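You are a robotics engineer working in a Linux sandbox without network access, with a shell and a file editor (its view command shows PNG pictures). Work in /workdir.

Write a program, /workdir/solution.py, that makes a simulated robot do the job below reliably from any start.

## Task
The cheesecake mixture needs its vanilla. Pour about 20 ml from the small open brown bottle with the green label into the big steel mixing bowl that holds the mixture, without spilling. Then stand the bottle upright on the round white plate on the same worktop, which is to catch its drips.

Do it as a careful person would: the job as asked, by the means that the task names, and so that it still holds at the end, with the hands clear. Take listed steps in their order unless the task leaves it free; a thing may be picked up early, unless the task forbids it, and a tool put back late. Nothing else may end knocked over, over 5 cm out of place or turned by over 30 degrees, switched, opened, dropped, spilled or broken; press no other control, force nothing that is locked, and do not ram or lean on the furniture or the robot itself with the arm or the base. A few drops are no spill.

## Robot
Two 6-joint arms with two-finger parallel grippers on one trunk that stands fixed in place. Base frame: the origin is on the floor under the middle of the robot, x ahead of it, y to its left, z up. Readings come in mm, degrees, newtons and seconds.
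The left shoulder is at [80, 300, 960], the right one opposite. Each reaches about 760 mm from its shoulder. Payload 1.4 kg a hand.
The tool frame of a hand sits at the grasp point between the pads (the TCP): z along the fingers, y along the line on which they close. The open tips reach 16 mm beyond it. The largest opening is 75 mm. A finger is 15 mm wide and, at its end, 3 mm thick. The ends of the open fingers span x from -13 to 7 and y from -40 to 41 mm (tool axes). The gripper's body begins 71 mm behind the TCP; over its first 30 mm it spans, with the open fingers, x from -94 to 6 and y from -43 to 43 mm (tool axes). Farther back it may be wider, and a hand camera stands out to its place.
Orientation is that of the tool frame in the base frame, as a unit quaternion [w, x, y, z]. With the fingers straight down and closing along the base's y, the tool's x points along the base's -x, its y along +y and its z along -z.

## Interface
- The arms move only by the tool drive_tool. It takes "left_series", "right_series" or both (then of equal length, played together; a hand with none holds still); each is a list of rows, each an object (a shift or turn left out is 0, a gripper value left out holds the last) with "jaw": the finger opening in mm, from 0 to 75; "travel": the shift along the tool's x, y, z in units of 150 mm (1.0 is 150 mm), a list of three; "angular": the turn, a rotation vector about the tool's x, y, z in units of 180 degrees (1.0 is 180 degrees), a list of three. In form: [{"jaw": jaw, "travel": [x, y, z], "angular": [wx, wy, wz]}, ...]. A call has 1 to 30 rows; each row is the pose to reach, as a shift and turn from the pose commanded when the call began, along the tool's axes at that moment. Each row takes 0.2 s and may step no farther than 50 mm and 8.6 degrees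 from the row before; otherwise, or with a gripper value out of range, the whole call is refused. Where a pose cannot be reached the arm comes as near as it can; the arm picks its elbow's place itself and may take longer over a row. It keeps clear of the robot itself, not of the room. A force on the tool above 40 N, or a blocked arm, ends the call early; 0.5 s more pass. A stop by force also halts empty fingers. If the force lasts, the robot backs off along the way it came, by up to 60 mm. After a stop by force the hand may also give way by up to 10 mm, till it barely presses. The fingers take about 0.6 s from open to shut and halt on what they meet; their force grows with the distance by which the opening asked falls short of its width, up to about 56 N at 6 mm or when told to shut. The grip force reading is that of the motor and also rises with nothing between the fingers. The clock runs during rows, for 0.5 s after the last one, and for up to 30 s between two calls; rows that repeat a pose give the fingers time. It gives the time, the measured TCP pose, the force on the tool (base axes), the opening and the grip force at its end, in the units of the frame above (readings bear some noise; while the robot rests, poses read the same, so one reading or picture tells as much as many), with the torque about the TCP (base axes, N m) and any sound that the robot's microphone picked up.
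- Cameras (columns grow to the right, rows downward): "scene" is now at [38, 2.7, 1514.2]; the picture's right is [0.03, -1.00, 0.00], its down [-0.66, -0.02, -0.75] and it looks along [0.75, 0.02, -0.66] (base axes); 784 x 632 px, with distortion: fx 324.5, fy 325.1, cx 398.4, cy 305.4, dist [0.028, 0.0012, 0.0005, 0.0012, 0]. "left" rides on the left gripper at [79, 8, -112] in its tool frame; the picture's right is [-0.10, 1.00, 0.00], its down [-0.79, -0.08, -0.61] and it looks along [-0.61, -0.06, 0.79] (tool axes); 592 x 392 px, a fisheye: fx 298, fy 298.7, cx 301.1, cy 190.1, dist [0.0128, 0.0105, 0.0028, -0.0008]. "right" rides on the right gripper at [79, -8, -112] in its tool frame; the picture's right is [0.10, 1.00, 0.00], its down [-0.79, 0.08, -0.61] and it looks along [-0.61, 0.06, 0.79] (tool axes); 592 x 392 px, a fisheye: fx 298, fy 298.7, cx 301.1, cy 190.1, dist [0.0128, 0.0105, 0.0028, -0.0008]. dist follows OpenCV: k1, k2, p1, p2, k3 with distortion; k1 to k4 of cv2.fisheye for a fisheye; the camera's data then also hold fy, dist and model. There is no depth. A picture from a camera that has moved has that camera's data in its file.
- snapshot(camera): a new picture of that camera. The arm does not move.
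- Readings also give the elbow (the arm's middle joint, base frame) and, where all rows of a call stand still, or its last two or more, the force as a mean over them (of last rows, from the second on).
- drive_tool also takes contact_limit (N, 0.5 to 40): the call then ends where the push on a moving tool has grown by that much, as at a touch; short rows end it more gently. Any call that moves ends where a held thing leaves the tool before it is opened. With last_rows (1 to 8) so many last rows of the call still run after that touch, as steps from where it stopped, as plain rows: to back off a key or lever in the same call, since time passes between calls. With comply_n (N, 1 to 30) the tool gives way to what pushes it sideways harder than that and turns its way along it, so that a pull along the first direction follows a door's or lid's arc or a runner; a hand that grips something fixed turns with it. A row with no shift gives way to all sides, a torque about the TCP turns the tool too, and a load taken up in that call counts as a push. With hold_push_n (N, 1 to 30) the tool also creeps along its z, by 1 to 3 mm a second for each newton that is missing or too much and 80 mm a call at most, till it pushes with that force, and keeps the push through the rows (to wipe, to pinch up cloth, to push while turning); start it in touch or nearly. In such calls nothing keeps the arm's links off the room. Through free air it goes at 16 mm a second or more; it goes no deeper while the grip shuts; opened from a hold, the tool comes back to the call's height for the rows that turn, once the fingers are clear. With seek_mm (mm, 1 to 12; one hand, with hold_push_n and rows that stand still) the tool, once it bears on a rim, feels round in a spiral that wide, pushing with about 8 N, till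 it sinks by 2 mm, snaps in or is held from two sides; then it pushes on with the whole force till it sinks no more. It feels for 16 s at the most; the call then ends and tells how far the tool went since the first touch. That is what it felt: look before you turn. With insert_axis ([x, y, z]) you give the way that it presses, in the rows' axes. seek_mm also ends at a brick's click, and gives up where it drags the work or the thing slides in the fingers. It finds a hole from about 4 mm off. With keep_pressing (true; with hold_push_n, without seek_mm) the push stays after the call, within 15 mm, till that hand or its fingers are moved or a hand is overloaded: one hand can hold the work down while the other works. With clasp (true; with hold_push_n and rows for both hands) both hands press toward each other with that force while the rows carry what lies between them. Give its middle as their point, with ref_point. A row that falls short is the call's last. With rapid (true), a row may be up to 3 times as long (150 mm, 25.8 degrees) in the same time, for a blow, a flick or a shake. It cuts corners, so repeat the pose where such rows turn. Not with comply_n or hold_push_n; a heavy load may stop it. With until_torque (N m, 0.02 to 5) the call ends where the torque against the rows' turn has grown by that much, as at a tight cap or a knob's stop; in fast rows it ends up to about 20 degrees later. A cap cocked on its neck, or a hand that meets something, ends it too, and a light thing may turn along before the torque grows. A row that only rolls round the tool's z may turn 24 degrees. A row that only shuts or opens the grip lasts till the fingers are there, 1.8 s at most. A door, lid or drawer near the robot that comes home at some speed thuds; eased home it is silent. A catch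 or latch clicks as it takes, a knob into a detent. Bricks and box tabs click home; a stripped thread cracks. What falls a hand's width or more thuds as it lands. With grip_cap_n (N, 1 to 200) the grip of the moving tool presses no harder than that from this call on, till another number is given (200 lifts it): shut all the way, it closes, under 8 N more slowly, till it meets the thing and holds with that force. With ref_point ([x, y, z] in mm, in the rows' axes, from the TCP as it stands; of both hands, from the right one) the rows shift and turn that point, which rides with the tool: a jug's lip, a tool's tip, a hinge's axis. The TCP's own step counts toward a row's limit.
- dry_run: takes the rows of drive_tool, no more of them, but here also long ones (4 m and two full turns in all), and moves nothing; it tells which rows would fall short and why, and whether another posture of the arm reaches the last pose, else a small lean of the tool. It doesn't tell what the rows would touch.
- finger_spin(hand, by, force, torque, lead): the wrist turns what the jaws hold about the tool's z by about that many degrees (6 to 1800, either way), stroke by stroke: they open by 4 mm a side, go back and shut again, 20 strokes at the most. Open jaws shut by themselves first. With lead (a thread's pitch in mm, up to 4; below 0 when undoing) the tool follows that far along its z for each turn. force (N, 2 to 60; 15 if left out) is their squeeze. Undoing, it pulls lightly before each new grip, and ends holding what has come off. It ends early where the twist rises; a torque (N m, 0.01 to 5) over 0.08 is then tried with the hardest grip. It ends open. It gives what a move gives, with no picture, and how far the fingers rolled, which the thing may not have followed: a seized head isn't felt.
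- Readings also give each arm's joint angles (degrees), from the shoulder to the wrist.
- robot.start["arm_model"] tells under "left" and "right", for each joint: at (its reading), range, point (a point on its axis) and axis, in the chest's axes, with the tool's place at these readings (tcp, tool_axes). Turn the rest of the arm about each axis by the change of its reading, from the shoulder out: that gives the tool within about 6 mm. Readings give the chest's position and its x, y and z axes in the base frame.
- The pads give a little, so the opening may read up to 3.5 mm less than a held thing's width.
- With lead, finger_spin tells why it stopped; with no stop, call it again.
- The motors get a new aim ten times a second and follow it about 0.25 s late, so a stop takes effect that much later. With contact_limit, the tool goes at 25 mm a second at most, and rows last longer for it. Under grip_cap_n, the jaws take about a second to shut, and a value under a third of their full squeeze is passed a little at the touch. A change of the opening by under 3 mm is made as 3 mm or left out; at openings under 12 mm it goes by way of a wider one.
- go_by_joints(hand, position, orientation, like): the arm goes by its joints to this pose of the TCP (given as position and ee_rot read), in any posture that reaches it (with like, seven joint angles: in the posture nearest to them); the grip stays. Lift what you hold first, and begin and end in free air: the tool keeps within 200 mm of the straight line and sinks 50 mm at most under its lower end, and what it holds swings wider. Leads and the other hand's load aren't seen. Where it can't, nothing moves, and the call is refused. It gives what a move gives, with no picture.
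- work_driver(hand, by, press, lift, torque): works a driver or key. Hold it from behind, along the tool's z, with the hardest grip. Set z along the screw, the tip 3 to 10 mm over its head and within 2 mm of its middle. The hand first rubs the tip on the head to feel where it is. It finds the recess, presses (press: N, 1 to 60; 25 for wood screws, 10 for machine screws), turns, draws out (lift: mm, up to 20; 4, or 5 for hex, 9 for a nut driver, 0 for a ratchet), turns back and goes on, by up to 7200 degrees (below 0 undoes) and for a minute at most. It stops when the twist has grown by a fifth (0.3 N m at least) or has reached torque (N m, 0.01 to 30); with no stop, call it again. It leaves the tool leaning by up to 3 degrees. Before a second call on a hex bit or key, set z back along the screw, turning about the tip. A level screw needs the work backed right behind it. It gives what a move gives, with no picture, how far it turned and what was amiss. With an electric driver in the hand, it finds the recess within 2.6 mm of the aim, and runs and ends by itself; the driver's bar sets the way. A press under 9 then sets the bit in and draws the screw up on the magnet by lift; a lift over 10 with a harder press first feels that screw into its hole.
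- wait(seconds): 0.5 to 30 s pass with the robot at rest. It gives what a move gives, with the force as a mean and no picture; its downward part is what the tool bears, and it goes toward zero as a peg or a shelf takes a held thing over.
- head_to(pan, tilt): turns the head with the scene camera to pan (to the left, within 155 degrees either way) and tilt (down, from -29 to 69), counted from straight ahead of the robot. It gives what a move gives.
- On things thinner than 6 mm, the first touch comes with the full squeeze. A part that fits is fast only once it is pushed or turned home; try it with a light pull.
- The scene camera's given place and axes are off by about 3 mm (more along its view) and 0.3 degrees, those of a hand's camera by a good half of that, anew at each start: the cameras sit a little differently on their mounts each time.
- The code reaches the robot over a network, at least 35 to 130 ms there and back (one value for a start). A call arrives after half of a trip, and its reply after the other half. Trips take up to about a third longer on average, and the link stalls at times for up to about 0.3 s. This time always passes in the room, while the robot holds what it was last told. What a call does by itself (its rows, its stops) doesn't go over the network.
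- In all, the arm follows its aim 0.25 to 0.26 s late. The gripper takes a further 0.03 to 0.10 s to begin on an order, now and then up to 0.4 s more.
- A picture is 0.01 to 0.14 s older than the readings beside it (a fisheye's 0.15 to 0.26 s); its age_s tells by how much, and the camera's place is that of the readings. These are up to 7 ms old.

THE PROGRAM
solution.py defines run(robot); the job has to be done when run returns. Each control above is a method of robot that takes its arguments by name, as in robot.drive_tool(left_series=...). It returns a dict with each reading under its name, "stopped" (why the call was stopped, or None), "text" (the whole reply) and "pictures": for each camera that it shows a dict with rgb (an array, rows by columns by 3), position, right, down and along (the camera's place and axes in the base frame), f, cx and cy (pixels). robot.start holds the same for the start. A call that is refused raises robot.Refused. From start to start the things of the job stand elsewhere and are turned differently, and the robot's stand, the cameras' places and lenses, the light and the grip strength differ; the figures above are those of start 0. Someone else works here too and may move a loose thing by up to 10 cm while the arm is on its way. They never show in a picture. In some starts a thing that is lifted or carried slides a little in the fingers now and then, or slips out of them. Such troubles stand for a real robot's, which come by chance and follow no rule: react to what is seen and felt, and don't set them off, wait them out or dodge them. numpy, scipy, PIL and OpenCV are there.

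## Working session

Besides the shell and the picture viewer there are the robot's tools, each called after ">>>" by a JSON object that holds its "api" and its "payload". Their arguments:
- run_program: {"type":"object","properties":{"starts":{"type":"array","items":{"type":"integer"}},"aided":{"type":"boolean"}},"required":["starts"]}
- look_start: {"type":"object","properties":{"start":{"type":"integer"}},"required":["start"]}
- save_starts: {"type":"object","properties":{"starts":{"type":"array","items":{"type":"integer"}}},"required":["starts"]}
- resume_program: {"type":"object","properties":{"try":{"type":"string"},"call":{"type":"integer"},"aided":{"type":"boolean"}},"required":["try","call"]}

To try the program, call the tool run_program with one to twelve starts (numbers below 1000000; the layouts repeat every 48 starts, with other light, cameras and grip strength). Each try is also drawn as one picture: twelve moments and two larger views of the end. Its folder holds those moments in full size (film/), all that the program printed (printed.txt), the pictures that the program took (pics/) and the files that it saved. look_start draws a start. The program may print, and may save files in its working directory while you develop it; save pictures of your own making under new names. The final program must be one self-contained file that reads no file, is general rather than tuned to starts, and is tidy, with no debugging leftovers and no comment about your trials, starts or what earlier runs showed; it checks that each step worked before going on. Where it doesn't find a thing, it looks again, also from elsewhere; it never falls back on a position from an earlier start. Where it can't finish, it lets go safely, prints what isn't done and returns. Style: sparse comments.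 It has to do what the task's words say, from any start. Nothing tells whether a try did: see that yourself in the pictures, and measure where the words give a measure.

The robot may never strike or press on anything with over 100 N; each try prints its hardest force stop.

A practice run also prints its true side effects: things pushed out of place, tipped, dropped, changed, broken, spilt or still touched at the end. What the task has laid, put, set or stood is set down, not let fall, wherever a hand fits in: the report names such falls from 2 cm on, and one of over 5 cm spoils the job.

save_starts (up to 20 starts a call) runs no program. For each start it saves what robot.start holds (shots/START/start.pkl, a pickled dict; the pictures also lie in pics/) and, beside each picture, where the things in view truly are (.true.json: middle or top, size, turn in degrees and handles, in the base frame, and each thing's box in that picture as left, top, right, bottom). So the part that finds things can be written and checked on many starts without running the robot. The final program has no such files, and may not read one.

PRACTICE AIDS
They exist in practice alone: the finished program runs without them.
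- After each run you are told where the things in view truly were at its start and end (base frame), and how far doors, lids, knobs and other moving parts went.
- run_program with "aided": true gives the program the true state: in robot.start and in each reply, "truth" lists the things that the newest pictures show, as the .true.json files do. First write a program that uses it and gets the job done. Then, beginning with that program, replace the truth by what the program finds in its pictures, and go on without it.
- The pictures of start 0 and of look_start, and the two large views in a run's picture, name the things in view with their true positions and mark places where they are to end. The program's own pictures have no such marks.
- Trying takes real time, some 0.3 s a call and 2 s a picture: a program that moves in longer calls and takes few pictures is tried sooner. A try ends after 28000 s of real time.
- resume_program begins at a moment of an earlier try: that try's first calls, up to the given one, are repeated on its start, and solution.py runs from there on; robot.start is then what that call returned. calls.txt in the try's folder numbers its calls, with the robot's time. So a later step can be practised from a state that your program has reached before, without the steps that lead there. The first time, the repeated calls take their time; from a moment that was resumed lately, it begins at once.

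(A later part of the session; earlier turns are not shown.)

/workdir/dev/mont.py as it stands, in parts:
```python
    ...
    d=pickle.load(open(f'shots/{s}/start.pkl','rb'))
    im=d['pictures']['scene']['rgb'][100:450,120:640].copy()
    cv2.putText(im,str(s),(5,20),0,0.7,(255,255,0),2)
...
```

View /workdir/dev/m1.png

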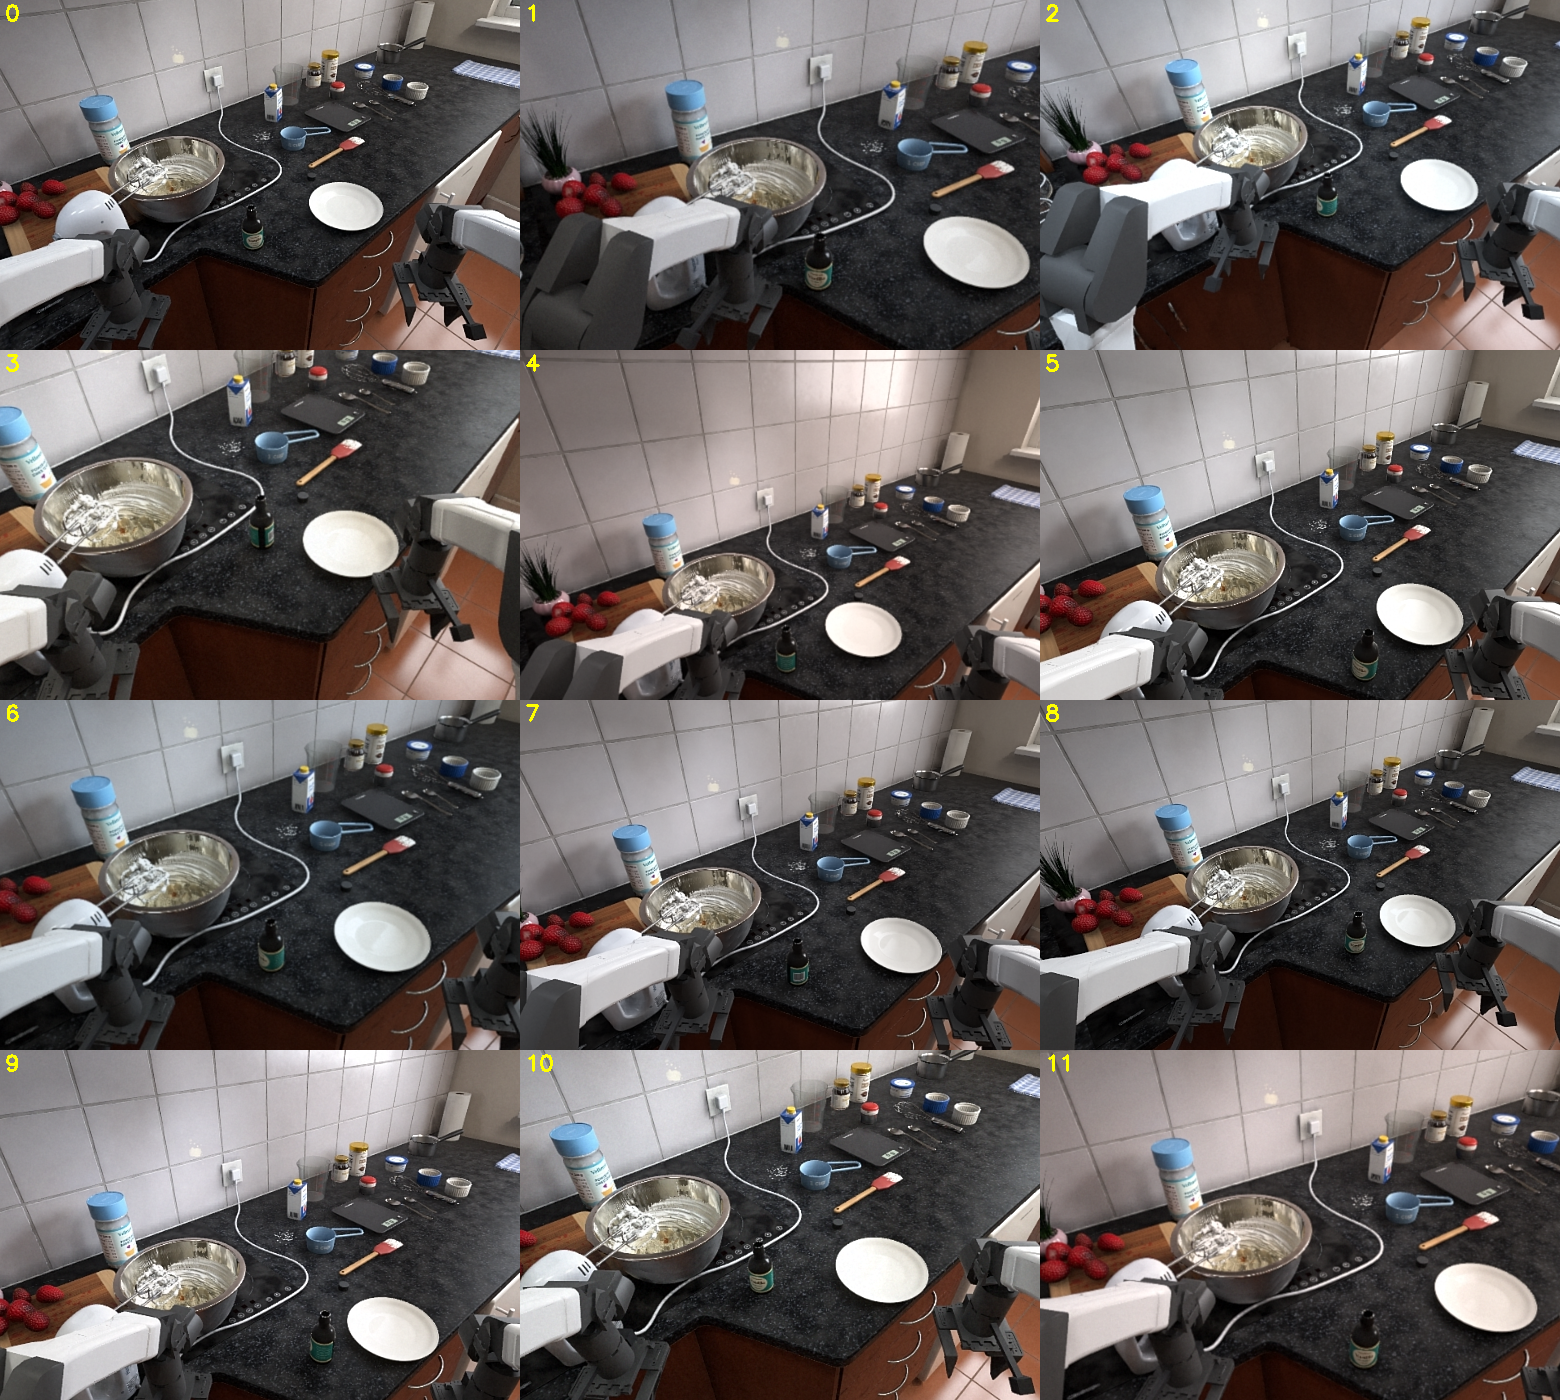

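View /workdir/dev/z.png

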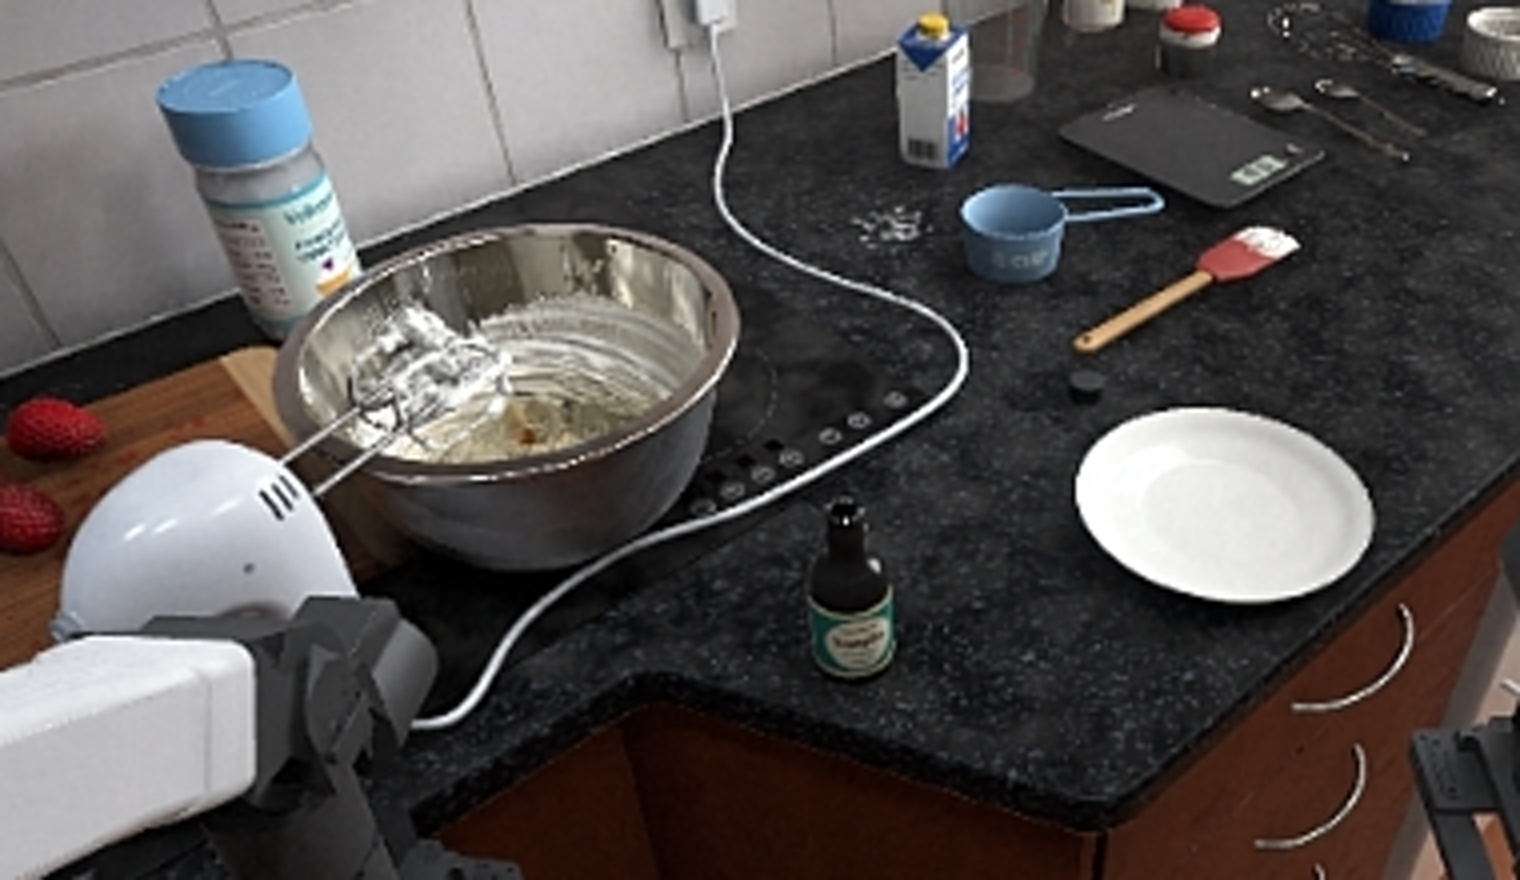

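```bash
cd /workdir; cat > dev/lib.py <<'E'
import pickle, json, numpy as np, cv2
from scipy.spatial.transform import Rotation as Rot
def load(s):
    d=pickle.load(open(f'/workdir/shots/{s}/start.pkl','rb'))
    t=json.load(open(f'/workdir/shots/{s}/pics/000_scene.true.json'))['things']
    return d,{x['name']:x for x in t}
def project(c,P):
    P=np.asarray(P,float)
    R=np.array([c['right'],c['down'],c['along']])
    q=(P-np.asarray(c['position']))@R.T
    k=c['dist']
    if c['model']=='fisheye':
        r=np.hypot(q[...,0],q[...,1])+1e-9
        th=np.arctan2(r,q[...,2]); t2=th*th
        s=th*(1+t2*(k[0]+t2*(k[1]+t2*(k[2]+t2*k[3]))))/r
        x,y=q[...,0]*s,q[...,1]*s
    else:
        z=np.maximum(q[...,2],1e-3)
        a,b=q[...,0]/z,q[...,1]/z
        r2=a*a+b*b; s=1+r2*(k[0]+r2*(k[1]+r2*k[4]))
        x=a*s+2*k[2]*a*b+k[3]*(r2+2*a*a); y=b*s+k[2]*(r2+2*b*b)+2*k[3]*a*b
    return np.stack([c['cx']+c['f']*x,c['cy']+c['fy']*y],-1)
class Arm:
    def __init__(s,d,h):
        m=d['arm_model'][h]; ix=[0,1,3,4,5,6]
        s.at=np.array(m['at'])[ix]; s.rng=np.array(m['range'])[ix]
        s.pt=np.array(m['point'])[ix]+np.array(d['chest position']); s.ax=np.array(m['axis'])[ix]
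        s.ax/=np.linalg.norm(s.ax,axis=1)[:,None]
        s.tcp=np.array(m['tcp'])+np.array(d['chest position']); s.R=Rot.from_matrix(np.array(m['tool_axes']).T).as_matrix()
    def fk(s,q):
        R=np.eye(3);t=np.zeros(3);P=[];A=[]
        for i in range(6):
            P.append(R@s.pt[i]+t);A.append(R@s.ax[i])
            Ri=cv2.Rodrigues(s.ax[i]*np.radians(q[i]-s.at[i]))[0]
            t=t+R@(s.pt[i]-Ri@s.pt[i]);R=R@Ri
        return R@s.tcp+t,R@s.R,np.array(P),np.array(A)
    def ik(s,p,R,q0,m=0):
        q=np.array(q0,float)
        for it in range(80):
            pp,RR,P,A=s.fk(q)
            e=np.r_[p-pp,200*cv2.Rodrigues(R@RR.T)[0].ravel()]
            if np.linalg.norm(e)<0.05:break
            J=np.vstack([np.cross(A,pp-P).T,200*A.T])
            dq=np.degrees(np.linalg.solve(J.T@J+25*np.eye(6),J.T@e))
            dq*=min(1,20/np.abs(dq).max())
            q=np.clip(q+dq,s.rng[:,0]+m,s.rng[:,1]-m)
        return q,np.linalg.norm(e)
E
cat > dev/top.py <<'E'
import sys; sys.path.insert(0,'dev')
from lib import *
ims=[]
for s in [0,3]:
    d,t=load(s); c=d['pictures']['scene']
    X,Y=np.meshgrid(np.arange(1200,200,-1.25),np.arange(550,-450,-1.25),indexing='ij')
    uv=project(c,np.stack([X,Y,X*0+900],-1)).astype(np.float32)
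    im=cv2.remap(c['rgb'],uv[...,0],uv[...,1],cv2.INTER_CUBIC)
    im=(255*(im/255.)**0.7).astype(np.uint8)
    for x in range(300,1200,100): 
        r=int((1200-x)/1.25); im[r,::4]=(255,255,0); cv2.putText(im,str(x),(0,r),0,0.4,(255,255,0))
    for y in range(-400,550,100):
        r=int((550-y)/1.25); im[::4,r]=(255,255,0); cv2.putText(im,str(y),(r,12),0,0.4,(255,255,0))
    ims.append(im)
cv2.imwrite('dev/z.png',np.hstack(ims)[...,::-1])
E
python3 dev/top.py; cat shots/0/pics/000_left.true.json | head -c 600; python3 - <<'E'
import json,glob,collections
n=collections.Counter()
for f in glob.glob('/workdir/shots/*/pics/*.true.json'):
    for x in json.load(open(f))['things']: n[x['name']]+=1
print(n)
import pickle
for s in range(0,20):
    d=pickle.load(open(f'/workdir/shots/{s}/start.pkl','rb'))
    print(s,[(k,c['f'],c['rgb'].shape[:2]) for k,c in d['pictures'].items()], d['pictures']['scene']['position'])
E
```

```text
{"time_s": 0.0, "things": [{"name": "vanilla extract bottle", "centre": [580.0, 79.0, 962.0], "size": [49.0, 49.0, 124.0], "yaw": -72.0, "tilt": 0, "foot_top_z": [900.0, 1023.0], "box": [116, 374, 217, 496]}, {"name": "steel mixing bowl", "centre": [720.0, 302.0, 973.0], "size": [285.0, 285.0, 139.0], "yaw": -45.0, "tilt": 0, "foot_top_z": [903.0, 1042.0], "box": [369, 394, 449, 512]}, {"name": "side plate", "centre": [716.0, -163.0, 910.0], "size": [200.0, 197.0, 20.0], "yaw": -70.0, "tilt": 0, "foot_top_z": [900.0, 920.0], "box": [55, 377, 153, 427]}, {"name": "mixer speed switch", "centre":Counter({'beater': 336, 'vanilla extract bottle': 168, 'steel mixing bowl': 168, 'side plate': 168, 'hand mixer': 168, 'right pan cupboard door': 168, 'front left ring key': 156, 'back left ring key': 150, 'top baking drawer': 141, 'bamboo chopping board': 141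, 'strawberry': 141, 'front right ring key': 126, 'back right ring key': 99, 'mixer speed switch': 84, 'dessert glass': 66, 'hob minus key': 63, 'hob plus key': 63, 'black bottle cap': 33, 'beater eject button': 24})
0 [('scene', 324.5, (632, 784)), ('right', 298.0, (392, 592)), ('left', 298.0, (392, 592))] [  38.     2.7 1514.2]
1 [('scene', 408.9, (632, 784)), ('right', 298.0, (392, 592)), ('left', 298.0, (392, 592))] [  37.    20.4 1517.2]
2 [('scene', 319.6, (632, 784)), ('right', 298.0, (392, 592)), ('left', 298.0, (392, 592))] [  33.    10.7 1506.3]
3 [('scene', 393.8, (632, 784)), ('right', 298.0, (392, 592)), ('left', 298.0, (392, 592))] [  33.9   -7.5 1507.2]
4 [('scene', 316.3, (632, 784)), ('right', 298.0, (392, 592)), ('left', 298.0, (392, 592))] [  43.4    8.  1529.1]
5 [('scene', 342.3, (632, 784)), ('right', 298.0, (392, 592)), ('left', 298.0, (392, 592))] [  41.     2.1 1521.1]
6 [('scene', 382.2, (632, 784)), ('right', 298.0, (392, 592)), ('left', 298.0, (392, 592))] [  36.8    8.7 1512.7]
7 [('scene', 336.0, (632, 784)), ('right', 298.0, (392, 592)), ('left', 298.0, (392, 592))] [  40.6    4.1 1520.2]
8 [('scene', 302.7, (632, 784)), ('right', 298.0, (392, 592)), ('left', 298.0, (392, 592))] [  36.9    4.4 1512.2]
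9 [('scene', 368.0, (632, 784)), ('right', 298.0, (392, 592)), ('left', 298.0, (392, 592))] [  42.4    6.  1525.3]
10 [('scene', 376.2, (632, 784)), ('right', 298.0, (392, 592)), ('left', 298.0, (392, 592))] [  36.4    2.4 1511.1]
11 [('scene', 395.4, (632, 784)), ('right', 298.0, (392, 592)), ('left', 298.0, (392, 592))] [  37.7   17.2 1517.2]
12 [('scene', 366.9, (632, 784)), ('right', 298.0, (392, 592)), ('left', 298.0, (392, 592))] [  36.4   23.9 1517.9]
13 [('scene', 401.6, (632, 784)), ('right', 298.0, (392, 592)), ('left', 298.0, (392, 592))] [  31.5   15.1 1505. ]
14 [('scene', 385.8, (632, 784)), ('right', 298.0, (392, 592)), ('left', 298.0, (392, 592))] [  42.6    3.4 1525.4]
15 [('scene', 366.5, (632, 784)), ('right', 298.0, (392, 592)), ('left', 298.0, (392, 592))] [  42.5    6.7 1526.1]
16 [('scene', 332.0, (632, 784)), ('right', 298.0, (392, 592)), ('left', 298.0, (392, 592))] [  37.9    8.  1508.1]
17 [('scene', 290.9, (632, 784)), ('right', 298.0, (392, 592)), ('left', 298.0, (392, 592))] [  30.3    9.8 1501.9]
18 [('scene', 381.8, (632, 784)), ('right', 298.0, (392, 592)), ('left', 298.0, (392, 592))] [  42.7    2.2 1525.8]
19 [('scene', 309.3, (632, 784)), ('right', 298.0, (392, 592)), ('left', 298.0, (392, 592))] [  38.     6.5 1514.7]
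```

View /workdir/dev/z.png

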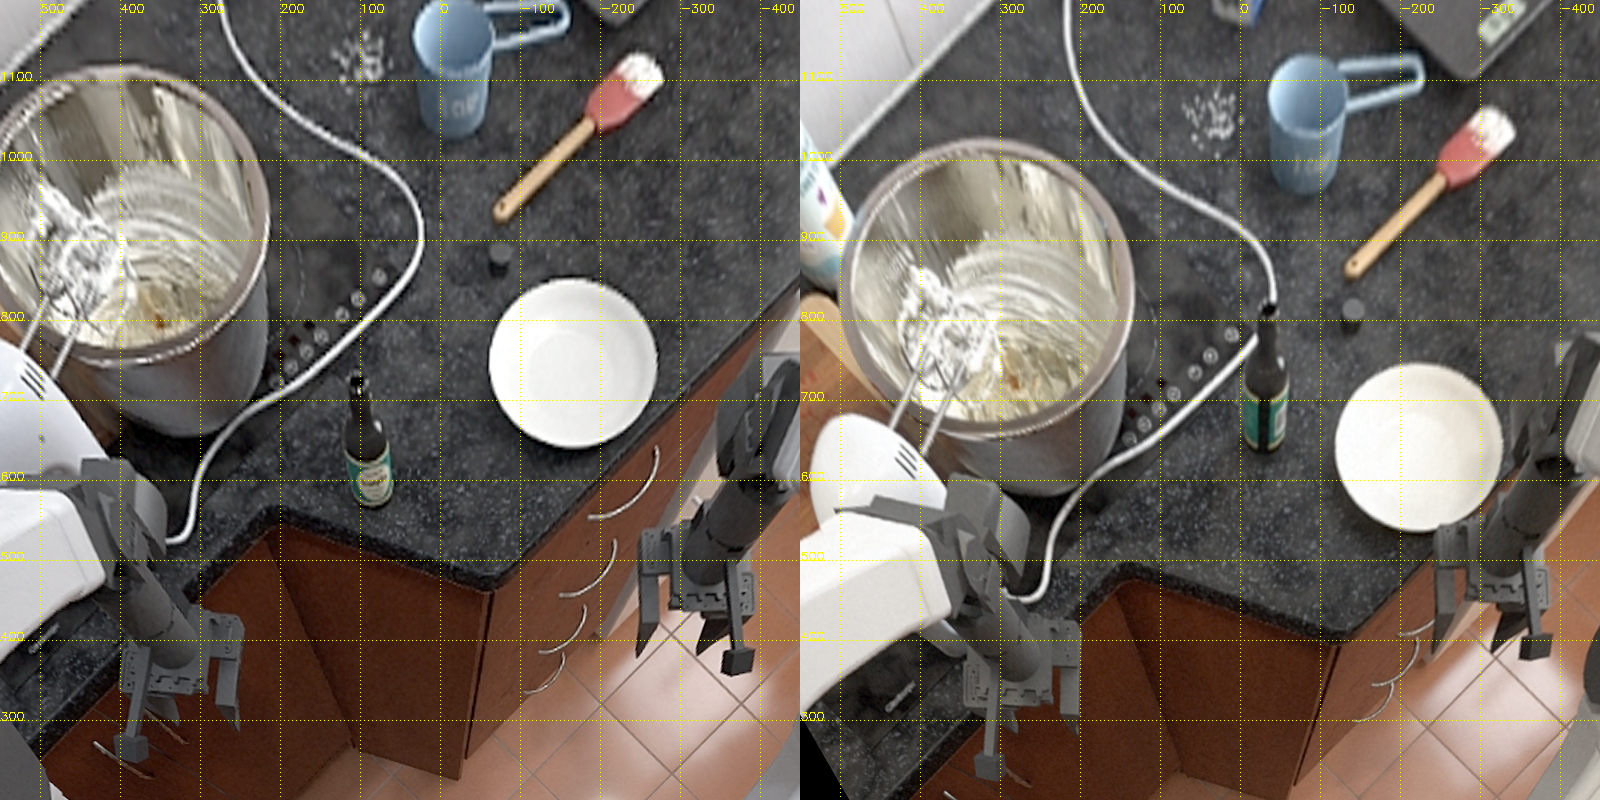

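```bash
cd /workdir; cat > dev/post.py <<'E'
import sys; sys.path.insert(0,'dev')
from lib import *
d,t=load(0); A=Arm(d,'left')
Z=np.array([0,0,1.])
def hv(a): a=np.radians(a); return np.array([np.cos(a),np.sin(a),0])
def toolR(b,u,phi):
    c,s=np.cos(np.radians(phi)),np.sin(np.radians(phi))
    z=-c*u-s*b; x=-c*b+s*u
    return np.array([x,np.cross(z,x),z]).T
def pour(W,off,az,el,tilt,phi,h,lipz):
    dd=hv(az); n=hv(az+90)
    T=np.radians(tilt); b=Z*np.cos(T)+dd*np.sin(T); up=Z*np.sin(T)-dd*np.cos(T)
    u=n*np.cos(np.radians(el))+up*np.sin(np.radians(el))
    R=toolR(b,u,phi); lip=np.array([W[0]+off[0],W[1]+off[1],lipz])
    return lip+up*10-b*(124-h),R
for W in [(720,302),(649,231)]:
  for az in [75,90,105,120]:
    for el in [0,15,30,45]:
        out=[]
        for tilt in [45,80,100]:
            p,R=pour(W,(0,-70),az,el,tilt,30,55,1100 if tilt>60 else 1160)
            q,e=A.ik(p,R,[10,50,60,0,90,-70]); P=A.fk(q)[2]
            out.append(f"{np.round(q).astype(int)} e{e:.0f}")
            if tilt==80: w=f"J5 {np.round(P[4]-[W[0],W[1],0])} J4 {np.round(P[3]-[W[0],W[1],0])}"
        print(W,az,el,*out,w)
E
python3 dev/post.py
```

```text
(720, 302) 75 0 [ 1 51 30 33 57 35] e20 [-1 53 49 -5 44 76] e0 [ -2  53  56 -27  44 104] e0 J5 [-100.   10. 1158.] J4 [-178.    8. 1128.]
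(720, 302) 75 15 [ 3 49 31 42 69 40] e37 [-1 62 20 32 49 72] e3 [-2 57 38  7 41 97] e0 J5 [ -89.    3. 1184.] J4 [-173.    2. 1178.]
(720, 302) 75 30 [ 6 47 31 51 80 47] e61 [ 0 55 26 46 54 71] e39 [-2 59 25 37 41 91] e29 J5 [-106.   -5. 1189.] J4 [-188.   -5. 1204.]
(720, 302) 75 45 [ 8 46 30 61 90 55] e94 [ 1 54 25 62 59 72] e80 [-2 57 24 57 42 85] e76 J5 [-119.  -14. 1185.] J4 [-196.  -12. 1218.]
(720, 302) 90 0 [ 4 65  2 45 73 43] e10 [  2  47  60 -11  62  79] e0 [  2  48  66 -29  62 101] e0 J5 [-118.  -20. 1158.] J4 [-196.  -18. 1126.]
(720, 302) 90 15 [ 6 63  2 56 84 49] e35 [  2 118   2  88  63  78] e669 [  0 118   2  88  53 101] e688 J5 [-165.  -19.  682.] J4 [-165.  -19.  766.]
(720, 302) 90 30 [ 8 61  2 67 94 58] e68 [ 3 52 32 37 68 83] e20 [  0  58  25  30  56 101] e5 J5 [-109.  -32. 1197.] J4 [-193.  -27. 1203.]
(720, 302) 90 45 [ 10  61   2  78 101  67] e107 [ 3 53 28 55 70 86] e64 [   2   38   68   22   54 -118] e504 J5 [-119.  -34. 1195.] J4 [-199.  -29. 1220.]
(720, 302) 105 0 [ 8 54 24 32 90 49] e10 [  6  45  64 -14  81  81] e0 [  5  46  69 -30  81 100] e0 J5 [-127.  -54. 1158.] J4 [-204.  -46. 1125.]
(720, 302) 105 15 [ 10  59  10  51 100  59] e42 [ 6 49 46 13 83 86] e0 [  5  45  60  -7  77 105] e0 J5 [-113.  -59. 1188.] J4 [-195.  -51. 1173.]
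(720, 302) 105 30 [ 11  61   4  67 107  69] e80 [ 6 66  4 51 83 92] e18 [   7   39   79   -8   76 -118] e473 J5 [-108.  -60. 1203.] J4 [-192.  -51. 1207.]
(720, 302) 105 45 [ 12  61   2  80 110  81] e122 [ 6 65  2 66 82 98] e58 [   6   39   67   17   70 -118] e462 J5 [-119.  -56. 1200.] J4 [-200.  -48. 1221.]
(720, 302) 120 0 [ 11  65   2  44 107  56] e18 [  9  46  61 -13 100  82] e0 [  9  47  67 -29  99  98] e0 J5 [-127.  -88. 1158.] J4 [-203.  -76. 1125.]
(720, 302) 120 15 [ 12  54  22  47 115  68] e56 [  9  51  42  15 100  92] e0 [  8  46  59  -7  96 107] e0 J5 [-112.  -93. 1188.] J4 [-194.  -79. 1173.]
(720, 302) 120 30 [ 13  58  11  64 118  81] e93 [  9  53  31  36  99 102] e20 [  10   42   74   -6   93 -118] e450 J5 [-114.  -89. 1199.] J4 [-197.  -76. 1202.]
(720, 302) 120 45 [ 13  61   5  83 119  95] e145 [  11   46   48   40   97 -118] e464 [   9   41   62   18   85 -118] e426 J5 [-131. -108. 1164.] J4 [-210.  -93. 1187.]
(649, 231) 75 0 [ 9 35 56 22 64 39] e0 [  7  34  82 -19  53  77] e0 [  7  36  86 -39  52 103] e0 J5 [-101.    9. 1158.] J4 [-178.   18. 1127.]
(649, 231) 75 15 [ 12 118   2  88  75  43] e661 [  6 118   2  88  50  74] e613 [  6  35  76 -11  49 100] e0 J5 [-97.  14. 682.] J4 [-97.  14. 766.]
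(649, 231) 75 30 [14 55  7 69 87 52] e25 [  8 118   2  88  58  73] e604 [ 6 40 56 22 47 95] e0 J5 [-99.   0. 682.] J4 [-99.   0. 766.]
(649, 231) 75 45 [16 57  3 81 95 61] e61 [ 9 48 32 59 64 79] e24 [ 6 52 27 56 46 91] e16 J5 [ -72.  -15. 1212.] J4 [-149.   -2. 1241.]
(649, 231) 90 0 [13 33 60 18 82 46] e0 [ 11  31  86 -22  71  80] e0 [ 10  33  91 -39  71 100] e0 J5 [-118.  -21. 1158.] J4 [-194.   -7. 1126.]
(649, 231) 90 15 [16 43 35 43 92 54] e0 [11 32 75  2 74 83] e0 [ 10  31  83 -15  67 103] e0 J5 [-105.  -28. 1187.] J4 [-187.  -12. 1174.]
(649, 231) 90 30 [ 17  48  22  61 100  64] e31 [12 38 54 30 75 87] e0 [  7 118   2  88  55 103] e650 J5 [ -85.  -35. 1212.] J4 [-167.  -18. 1218.]
(649, 231) 90 45 [ 19  54  10  79 106  75] e72 [12 62  2 71 75 92] e16 [  11   24   90   12   62 -118] e482 J5 [ -73.  -38. 1222.] J4 [-152.  -22. 1246.]
(649, 231) 105 0 [17 34 57 19 99 53] e0 [ 15  31  87 -23  90  81] e0 [ 15  33  91 -39  90  99] e0 J5 [-127.  -54. 1158.] J4 [-202.  -35. 1125.]
(649, 231) 105 15 [ 19  53  16  53 108  64] e1 [15 32 75  1 92 89] e0 [ 14  30  84 -17  86 106] e0 J5 [-114.  -61. 1188.] J4 [-193.  -39. 1173.]
(649, 231) 105 30 [ 20  46  27  61 113  76] e44 [15 38 54 28 91 97] e0 [  16   28   98  -15   85 -118] e461 J5 [ -93.  -65. 1213.] J4 [-173.  -43. 1217.]
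(649, 231) 105 45 [ 20  49  22  77 115  89] e91 [ 14  58  10  65  88 104] e16 [  15   26   87    9   78 -118] e443 J5 [ -76.  -63. 1225.] J4 [-155.  -43. 1247.]
(649, 231) 120 0 [ 20  40  47  26 116  60] e0 [ 19  33  83 -21 109  83] e0 [ 19  35  88 -38 109  97] e0 J5 [-127.  -89. 1158.] J4 [-200.  -64. 1126.]
(649, 231) 120 15 [ 22  51  22  54 122  75] e24 [ 19  34  70   4 109  95] e0 [ 18  32  82 -15 105 108] e0 J5 [-112.  -95. 1187.] J4 [-190.  -68. 1174.]
(649, 231) 120 30 [ 22  50  22  69 124  90] e69 [ 18  42  48  33 106 107] e0 [  20   30   92  -12  102 -118] e438 J5 [ -91.  -96. 1212.] J4 [-170.  -69. 1219.]
(649, 231) 120 45 [ 21  50  22  78 122 105] e100 [  21   32   69   33  103 -118] e441 [  18   28   82   10   93 -118] e409 J5 [-127. -104. 1168.] J4 [-202.  -76. 1192.]
```

```bash
cd /workdir; cat > dev/base.py <<'E'
import numpy as np
import cv2
from scipy.spatial.transform import Rotation as Rot

UP = np.array([0.0, 0.0, 1.0])


def unit(v):
    v = np.asarray(v, float)
    return v / np.linalg.norm(v)


def heading(deg):
    return np.array([np.cos(np.radians(deg)), np.sin(np.radians(deg)), 0.0])


def turn(vec):
    return Rot.from_rotvec(vec).as_matrix()


def turn_of(R):
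    return Rot.from_matrix(R).as_rotvec()


def grip_frame(axis, to_hand, pitch):
    c, s = np.cos(np.radians(pitch)), np.sin(np.radians(pitch))
    z = -c * to_hand - s * axis
    x = -c * axis + s * to_hand
    return np.array([x, np.cross(z, x), z]).T


class Hand:
    def __init__(self, robot, name):
        self.robot, self.name = robot, name
        self.read(robot.start)
        self.aim_p, self.aim_R = self.p.copy(), self.R.copy()
        self.jaw = 75.0

    def read(self, r):
        self.last = r
        self.p = np.array(r[self.name + '_position'], float)
        w, x, y, z = r[self.name + '_ee_rot']
        self.R = Rot.from_quat([x, y, z, w]).as_matrix()
        self.q = np.array(r[self.name + '_joint angles'])[[0, 1, 3, 4, 5, 6]]
        self.gap = r[self.name + '_finger_gap']

    def play(self, poses, **kw):
        for i in range(0, len(poses), 30):
            rows = [{'jaw': float(self.jaw),
                     'travel': (self.aim_R.T @ (p - self.aim_p) / 150).tolist(),
                     'angular': (turn_of(self.aim_R.T @ R) / np.pi).tolist()} for p, R in poses[i:i + 30]]
            r = self.robot.drive_tool(**{self.name + '_series': rows}, **kw)
            self.read(r)
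            if r['stopped']:
                self.aim_p, self.aim_R = self.p.copy(), self.R.copy()
                return r
            self.aim_p, self.aim_R = poses[i:i + 30][-1]
        return r

    def move(self, p, R=None, mm=30, deg=6, **kw):
        R = self.aim_R if R is None else R
        p = np.array(p, float)
        w = turn_of(R @ self.aim_R.T)
        n = int(max(1, np.ceil(np.linalg.norm(p - self.aim_p) / mm), np.ceil(np.degrees(np.linalg.norm(w)) / deg)))
        return self.play([(self.aim_p + (p - self.aim_p) * k / n, turn(w * k / n) @ self.aim_R) for k in range(1, n + 1)], **kw)

    def grip(self, jaw, **kw):
        self.jaw = jaw
        return self.play([(self.aim_p, self.aim_R)] * 3, **kw)
E
cat > dev/e1.py <<'E'
def show(h, tag):
    e = np.degrees(turn_of(h.R @ h.aim_R.T))
    print(tag, 't', h.last['time'], 'p', h.p.round(1), 'err', (h.p - h.aim_p).round(1), e.round(1), 'q', h.q, 'gap', h.gap, 'F', h.last[h.name + '_force'], h.last['stopped'], list(h.last['pictures']) if 'pictures' in h.last else None)

def run(robot):
    T = {x['name']: x for x in robot.start['truth']}
    print(robot.start['truth'][:3])
    B = np.array(T['vanilla extract bottle']['centre']); W = np.array(T['steel mixing bowl']['centre'])
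    L = Hand(robot, 'left'); Rh = Hand(robot, 'right')
    az = np.degrees(np.arctan2(B[1] - 300, B[0] - 60)) + 10
    f = heading(az); G = grip_frame(UP, -f, 30)
    g = np.array([B[0], B[1], 958.])
    r = L.move(L.aim_p + [0, -30, 110]); show(L, 'up')
    print(r['text']); print(r.keys())
    L.move(g - 110 * f + [0, 0, 50], G); show(L, 'pre')
    r = robot.snapshot(camera='left'); print(r['text']); print(r.keys())
    robot.snapshot(camera='scene')
    L.move(g - 60 * f + [0, 0, 5], G); show(L, 'pre2')
    robot.snapshot(camera='left')
    Rh.move(Rh.aim_p + [0, 0, 110]); show(Rh, 'up')
    Rh.move([B[0] - 30, B[1] - 170, 1000], grip_frame(UP, -heading(75), 30)); show(Rh, 'look')
    robot.snapshot(camera='right')
    L.move(g + [0, 0, 5], G, mm=15); show(L, 'at')
    robot.snapshot(camera='left'); robot.snapshot(camera='right')
    r = L.grip(0); show(L, 'grip'); print(r['text'])
    robot.snapshot(camera='left')
    L.move(L.aim_p + [0, 0, 170], mm=20); show(L, 'lift')
    robot.snapshot(camera='left'); r = robot.snapshot(camera='scene')
    print([x for x in r['truth'] if 'bottle' in x['name']])
    def pose(tilt):
        d = heading(102); n = heading(192); t = np.radians(tilt)
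        b = UP * np.cos(t) + d * np.sin(t); up = UP * np.sin(t) - d * np.cos(t)
        el = np.radians(6)
        R = grip_frame(b, n * np.cos(el) + up * np.sin(el), 30)
        lip = np.array([W[0] + 5, W[1] - 65, np.interp(tilt, [0, 45, 75, 90], [1190, 1165, 1115, 1100])])
        return lip + 10 * up - 66 * b, R
    p, R = pose(0)
    L.move(p + [0, -60, 0], R); show(L, 'over')
    Rh.move([W[0] - 130, W[1] - 330, 1130], grip_frame(UP, -heading(55), 40)); show(Rh, 'look')
    for tilt in [20, 40, 50, 55, 60, 64, 68, 71, 74, 77, 80, 83, 86, 89, 92]:
        L.move(*pose(tilt), deg=3, mm=20); show(L, f'tilt {tilt}')
        robot.snapshot(camera='left'); robot.snapshot(camera='right'); r = robot.snapshot(camera='scene')
        print([x for x in r['truth'] if 'extract' in x['name'] or 'bowl' in x['name']])
    L.move(*pose(40)); L.move(*pose(0))
    robot.snapshot(camera='left'); robot.snapshot(camera='right'); r = robot.snapshot(camera='scene')
E
cat dev/base.py dev/e1.py > solution.py
```

```text
(no output)
```

>>> {"api": "run_program", "payload": {"starts": [8], "aided": true}}

```text
start 8: the program ran to its end; ended at 43 s after 84 calls; force stops 0; side effects: spilled 26 ml or g; vanilla bottle is still touched; something was spilt; picture: runs/004_start8/film.png
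truly, at the start (base frame, mm): vanilla extract bottle middle [540.0, -59.0, 962.0], turned -81.0 degrees; steel mixing bowl middle [649.0, 231.0, 973.0], turned -45.0 degrees; side plate middle [638.0, -232.0, 910.0], turned 125.0 degrees; mixer speed switch middle [368.0, 355.0, 1014.0], slid to -0.0 (shut 0.0, open 21.0); hand mixer middle [428.0, 326.0, 1002.0], turned -26.0 degrees; beater middle [528.0, 258.0, 1057.0], turned 64.0 degrees; beater middle [543.0, 291.0, 1057.0], turned 64.0 degrees; front left ring key middle [643.0, 127.0, 903.0], slid to -0.0 (shut 0.0, open 2.0); back left ring key middle [661.0, 108.0, 903.0], slid to -0.0 (shut 0.0, open 2.0); right pan cupboard door middle [391.0, 286.0, 509.0], turned to 0.0 degrees (shut 0.0, open 92.0); top baking drawer middle [764.0, -205.0, 756.0], slid to 0.0 (shut 0.0, open 380.0); bamboo chopping board middle [607.0, 507.0, 911.0], turned -47.0 degrees; front right ring key middle [680.0, 90.0, 903.0], slid to -0.0 (shut 0.0, open 2.0); dessert glass middle [378.0, 653.0, 941.0], turned -45.0 degrees; black bottle cap middle [785.0, -148.0, 908.0], turned -45.0 degrees; strawberry middle [582.0, 554.0, 941.0], turned -25.0 degrees
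truly, at the end (base frame, mm): vanilla extract bottle middle [585.0, 1.0, 1114.0], turned -70.0 degrees; steel mixing bowl middle [649.0, 231.0, 973.0], turned -45.0 degrees; side plate middle [638.0, -232.0, 910.0], turned 125.0 degrees; front right ring key middle [680.0, 90.0, 903.0], slid to -0.0 (shut 0.0, open 2.0); back left ring key middle [661.0, 108.0, 903.0], slid to -0.0 (shut 0.0, open 2.0); back right ring key middle [698.0, 71.0, 903.0], slid to -0.0 (shut 0.0, open 2.0); front left ring key middle [643.0, 127.0, 903.0], slid to -0.0 (shut 0.0, open 2.0); beater middle [528.0, 258.0, 1057.0], turned 64.0 degrees; hob minus key middle [724.0, 45.0, 903.0], slid to -0.0 (shut 0.0, open 2.0); hob plus key middle [744.0, 25.0, 903.0], slid to -0.0 (shut 0.0, open 2.0); hob power key middle [770.0, -1.0, 903.0], slid to -0.0 (shut 0.0, open 2.0); beater middle [543.0, 291.0, 1057.0], turned 64.0 degrees; black bottle cap middle [785.0, -148.0, 908.0], turned -45.0 degrees; mixer cord middle [846.0, 116.0, 909.0]; hand mixer middle [428.0, 326.0, 1002.0], turned -26.0 degrees; beater eject button middle [373.0, 352.0, 1062.0], slid to -0.0 (shut 0.0, open 5.0)
truly, parts that move: mixer speed switch slides from 0 (shut) to 21 (open) mm: -0 at the start, -0 to -0 on the way, -0 at the end; front left ring key slides from 0 (shut) to 2 (open) mm: -0 at the start, -0 to -0 on the way, -0 at the end; back left ring key slides from 0 (shut) to 2 (open) mm: -0 at the start, -0 to -0 on the way, -0 at the end; right pan cupboard door turns from 0 (shut) to 92 (open) degrees: 0 at the start, 0 to 0 on the way, 0 at the end; top baking drawer slides from 0 (shut) to 380 (open) mm: 0 at the start, 0 to 0 on the way, 0 at the end; front right ring key slides from 0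 (shut) to 2 (open) mm: -0 at the start, -0 to -0 on the way, -0 at the end; back right ring key slides from 0 (shut) to 2 (open) mm: -0 at the start, -0 to -0 on the way, -0 at the end; hob minus key slides from 0 (shut) to 2 (open) mm: -0 at the start, -0 to -0 on the way, -0 at the end
'name': 'steel mixing bowl', 'centre': [649.0, 231.0, 973.0], 'size': [285.0, 285.0, 139.0], 'yaw': -45.0, 'tilt': 0, 'foot_top_z': [903.0, 1042.0]}]
tilt 80 t 34.1 p [ 569.9  -41.1 1090.8] err [ -98.  -141.8  -17.6] [  1.3   3.4 -38.1] q [22.  34.1 75.3 -3.3 57.8 76.5] gap 48.4 F [6.1, -2.1, 0.4] None []
[{'name': 'vanilla extract bottle', 'centre': [576.0, -49.0, 1082.0], 'size': [49.0, 49.0, 124.0], 'yaw': -34.0, 'tilt': 80, 'foot_top_z': [1037.0, 1127.0]}, {'name': 'steel mixing bowl', 'centre': [649.0, 231.0, 973.0], 'size': [285.0, 285.0, 139.0], 'yaw': -45.0, 'tilt': 0, 'foot_top_z': [903.0, 1042.0]}]
tilt 83 t 35.3 p [ 570.1  -41.8 1095.9] err [ -97.8 -142.5  -13. ] [  1.2   2.9 -38.3] q [21.9 34.1 76.3 -6.4 56.8 79.8] gap 48.4 F [9.0, -3.9, -0.1] None []
[{'name': 'vanilla extract bottle', 'centre': [577.0, -50.0, 1087.0], 'size': [49.0, 49.0, 124.0], 'yaw': -32.0, 'tilt': 83, 'foot_top_z': [1045.0, 1129.0]}, {'name': 'steel mixing bowl', 'centre': [649.0, 231.0, 973.0], 'size': [285.0, 285.0, 139.0], 'yaw': -45.0, 'tilt': 0, 'foot_top_z': [903.0, 1042.0]}]
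tilt 86 t 36.5 p [ 570.2  -41.8 1096.3] err [ -97.6 -142.7  -13.1] [  1.    2.9 -38.2] q [ 21.7  34.2  78.4 -10.5  56.3  83.7] gap 48.4 F [5.4, -2.1, 0.3] None []
[{'name': 'vanilla extract bottle', 'centre': [577.0, -50.0, 1088.0], 'size': [49.0, 49.0, 124.0], 'yaw': -28.0, 'tilt': 86, 'foot_top_z': [1049.0, 1127.0]}, {'name': 'steel mixing bowl', 'centre': [649.0, 231.0, 973.0], 'size': [285.0, 285.0, 139.0], 'yaw': -45.0, 'tilt': 0, 'foot_top_z': [903.0, 1042.0]}]
tilt 89 t 37.5 p [ 569.9  -40.9 1099.2] err [ -97.9 -142.2  -10.6] [  0.9   2.8 -38.3] q [ 21.5  34.2  79.7 -13.7  55.3  87.3] gap 48.4 F [0.7, -0.5, -1.2] None []
[{'name': 'vanilla extract bottle', 'centre': [577.0, -49.0, 1091.0], 'size': [49.0, 49.0, 124.0], 'yaw': -25.0, 'tilt': 89, 'foot_top_z': [1056.0, 1127.0]}, {'name': 'steel mixing bowl', 'centre': [649.0, 231.0, 973.0], 'size': [285.0, 285.0, 139.0], 'yaw': -45.0, 'tilt': 0, 'foot_top_z': [903.0, 1042.0]}]
tilt 92 t 38.7 p [ 569.5  -41.6 1106.2] err [ -98.1 -143.4   -6.1] [  0.8   1.7 -38.5] q [ 21.4  34.2  80.7 -17.4  54.9  90.8] gap 48.4 F [6.1, -2.6, 0.2] None []
[{'name': 'vanilla extract bottle', 'centre': [577.0, -49.0, 1099.0], 'size': [49.0, 49.0, 124.0], 'yaw': -22.0, 'tilt': 92, 'foot_top_z': [1062.0, 1136.0]}, {'name': 'steel mixing bowl', 'centre': [649.0, 231.0, 973.0], 'size': [285.0, 285.0, 139.0], 'yaw': -45.0, 'tilt': 0, 'foot_top_z': [903.0, 1042.0]}]
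```

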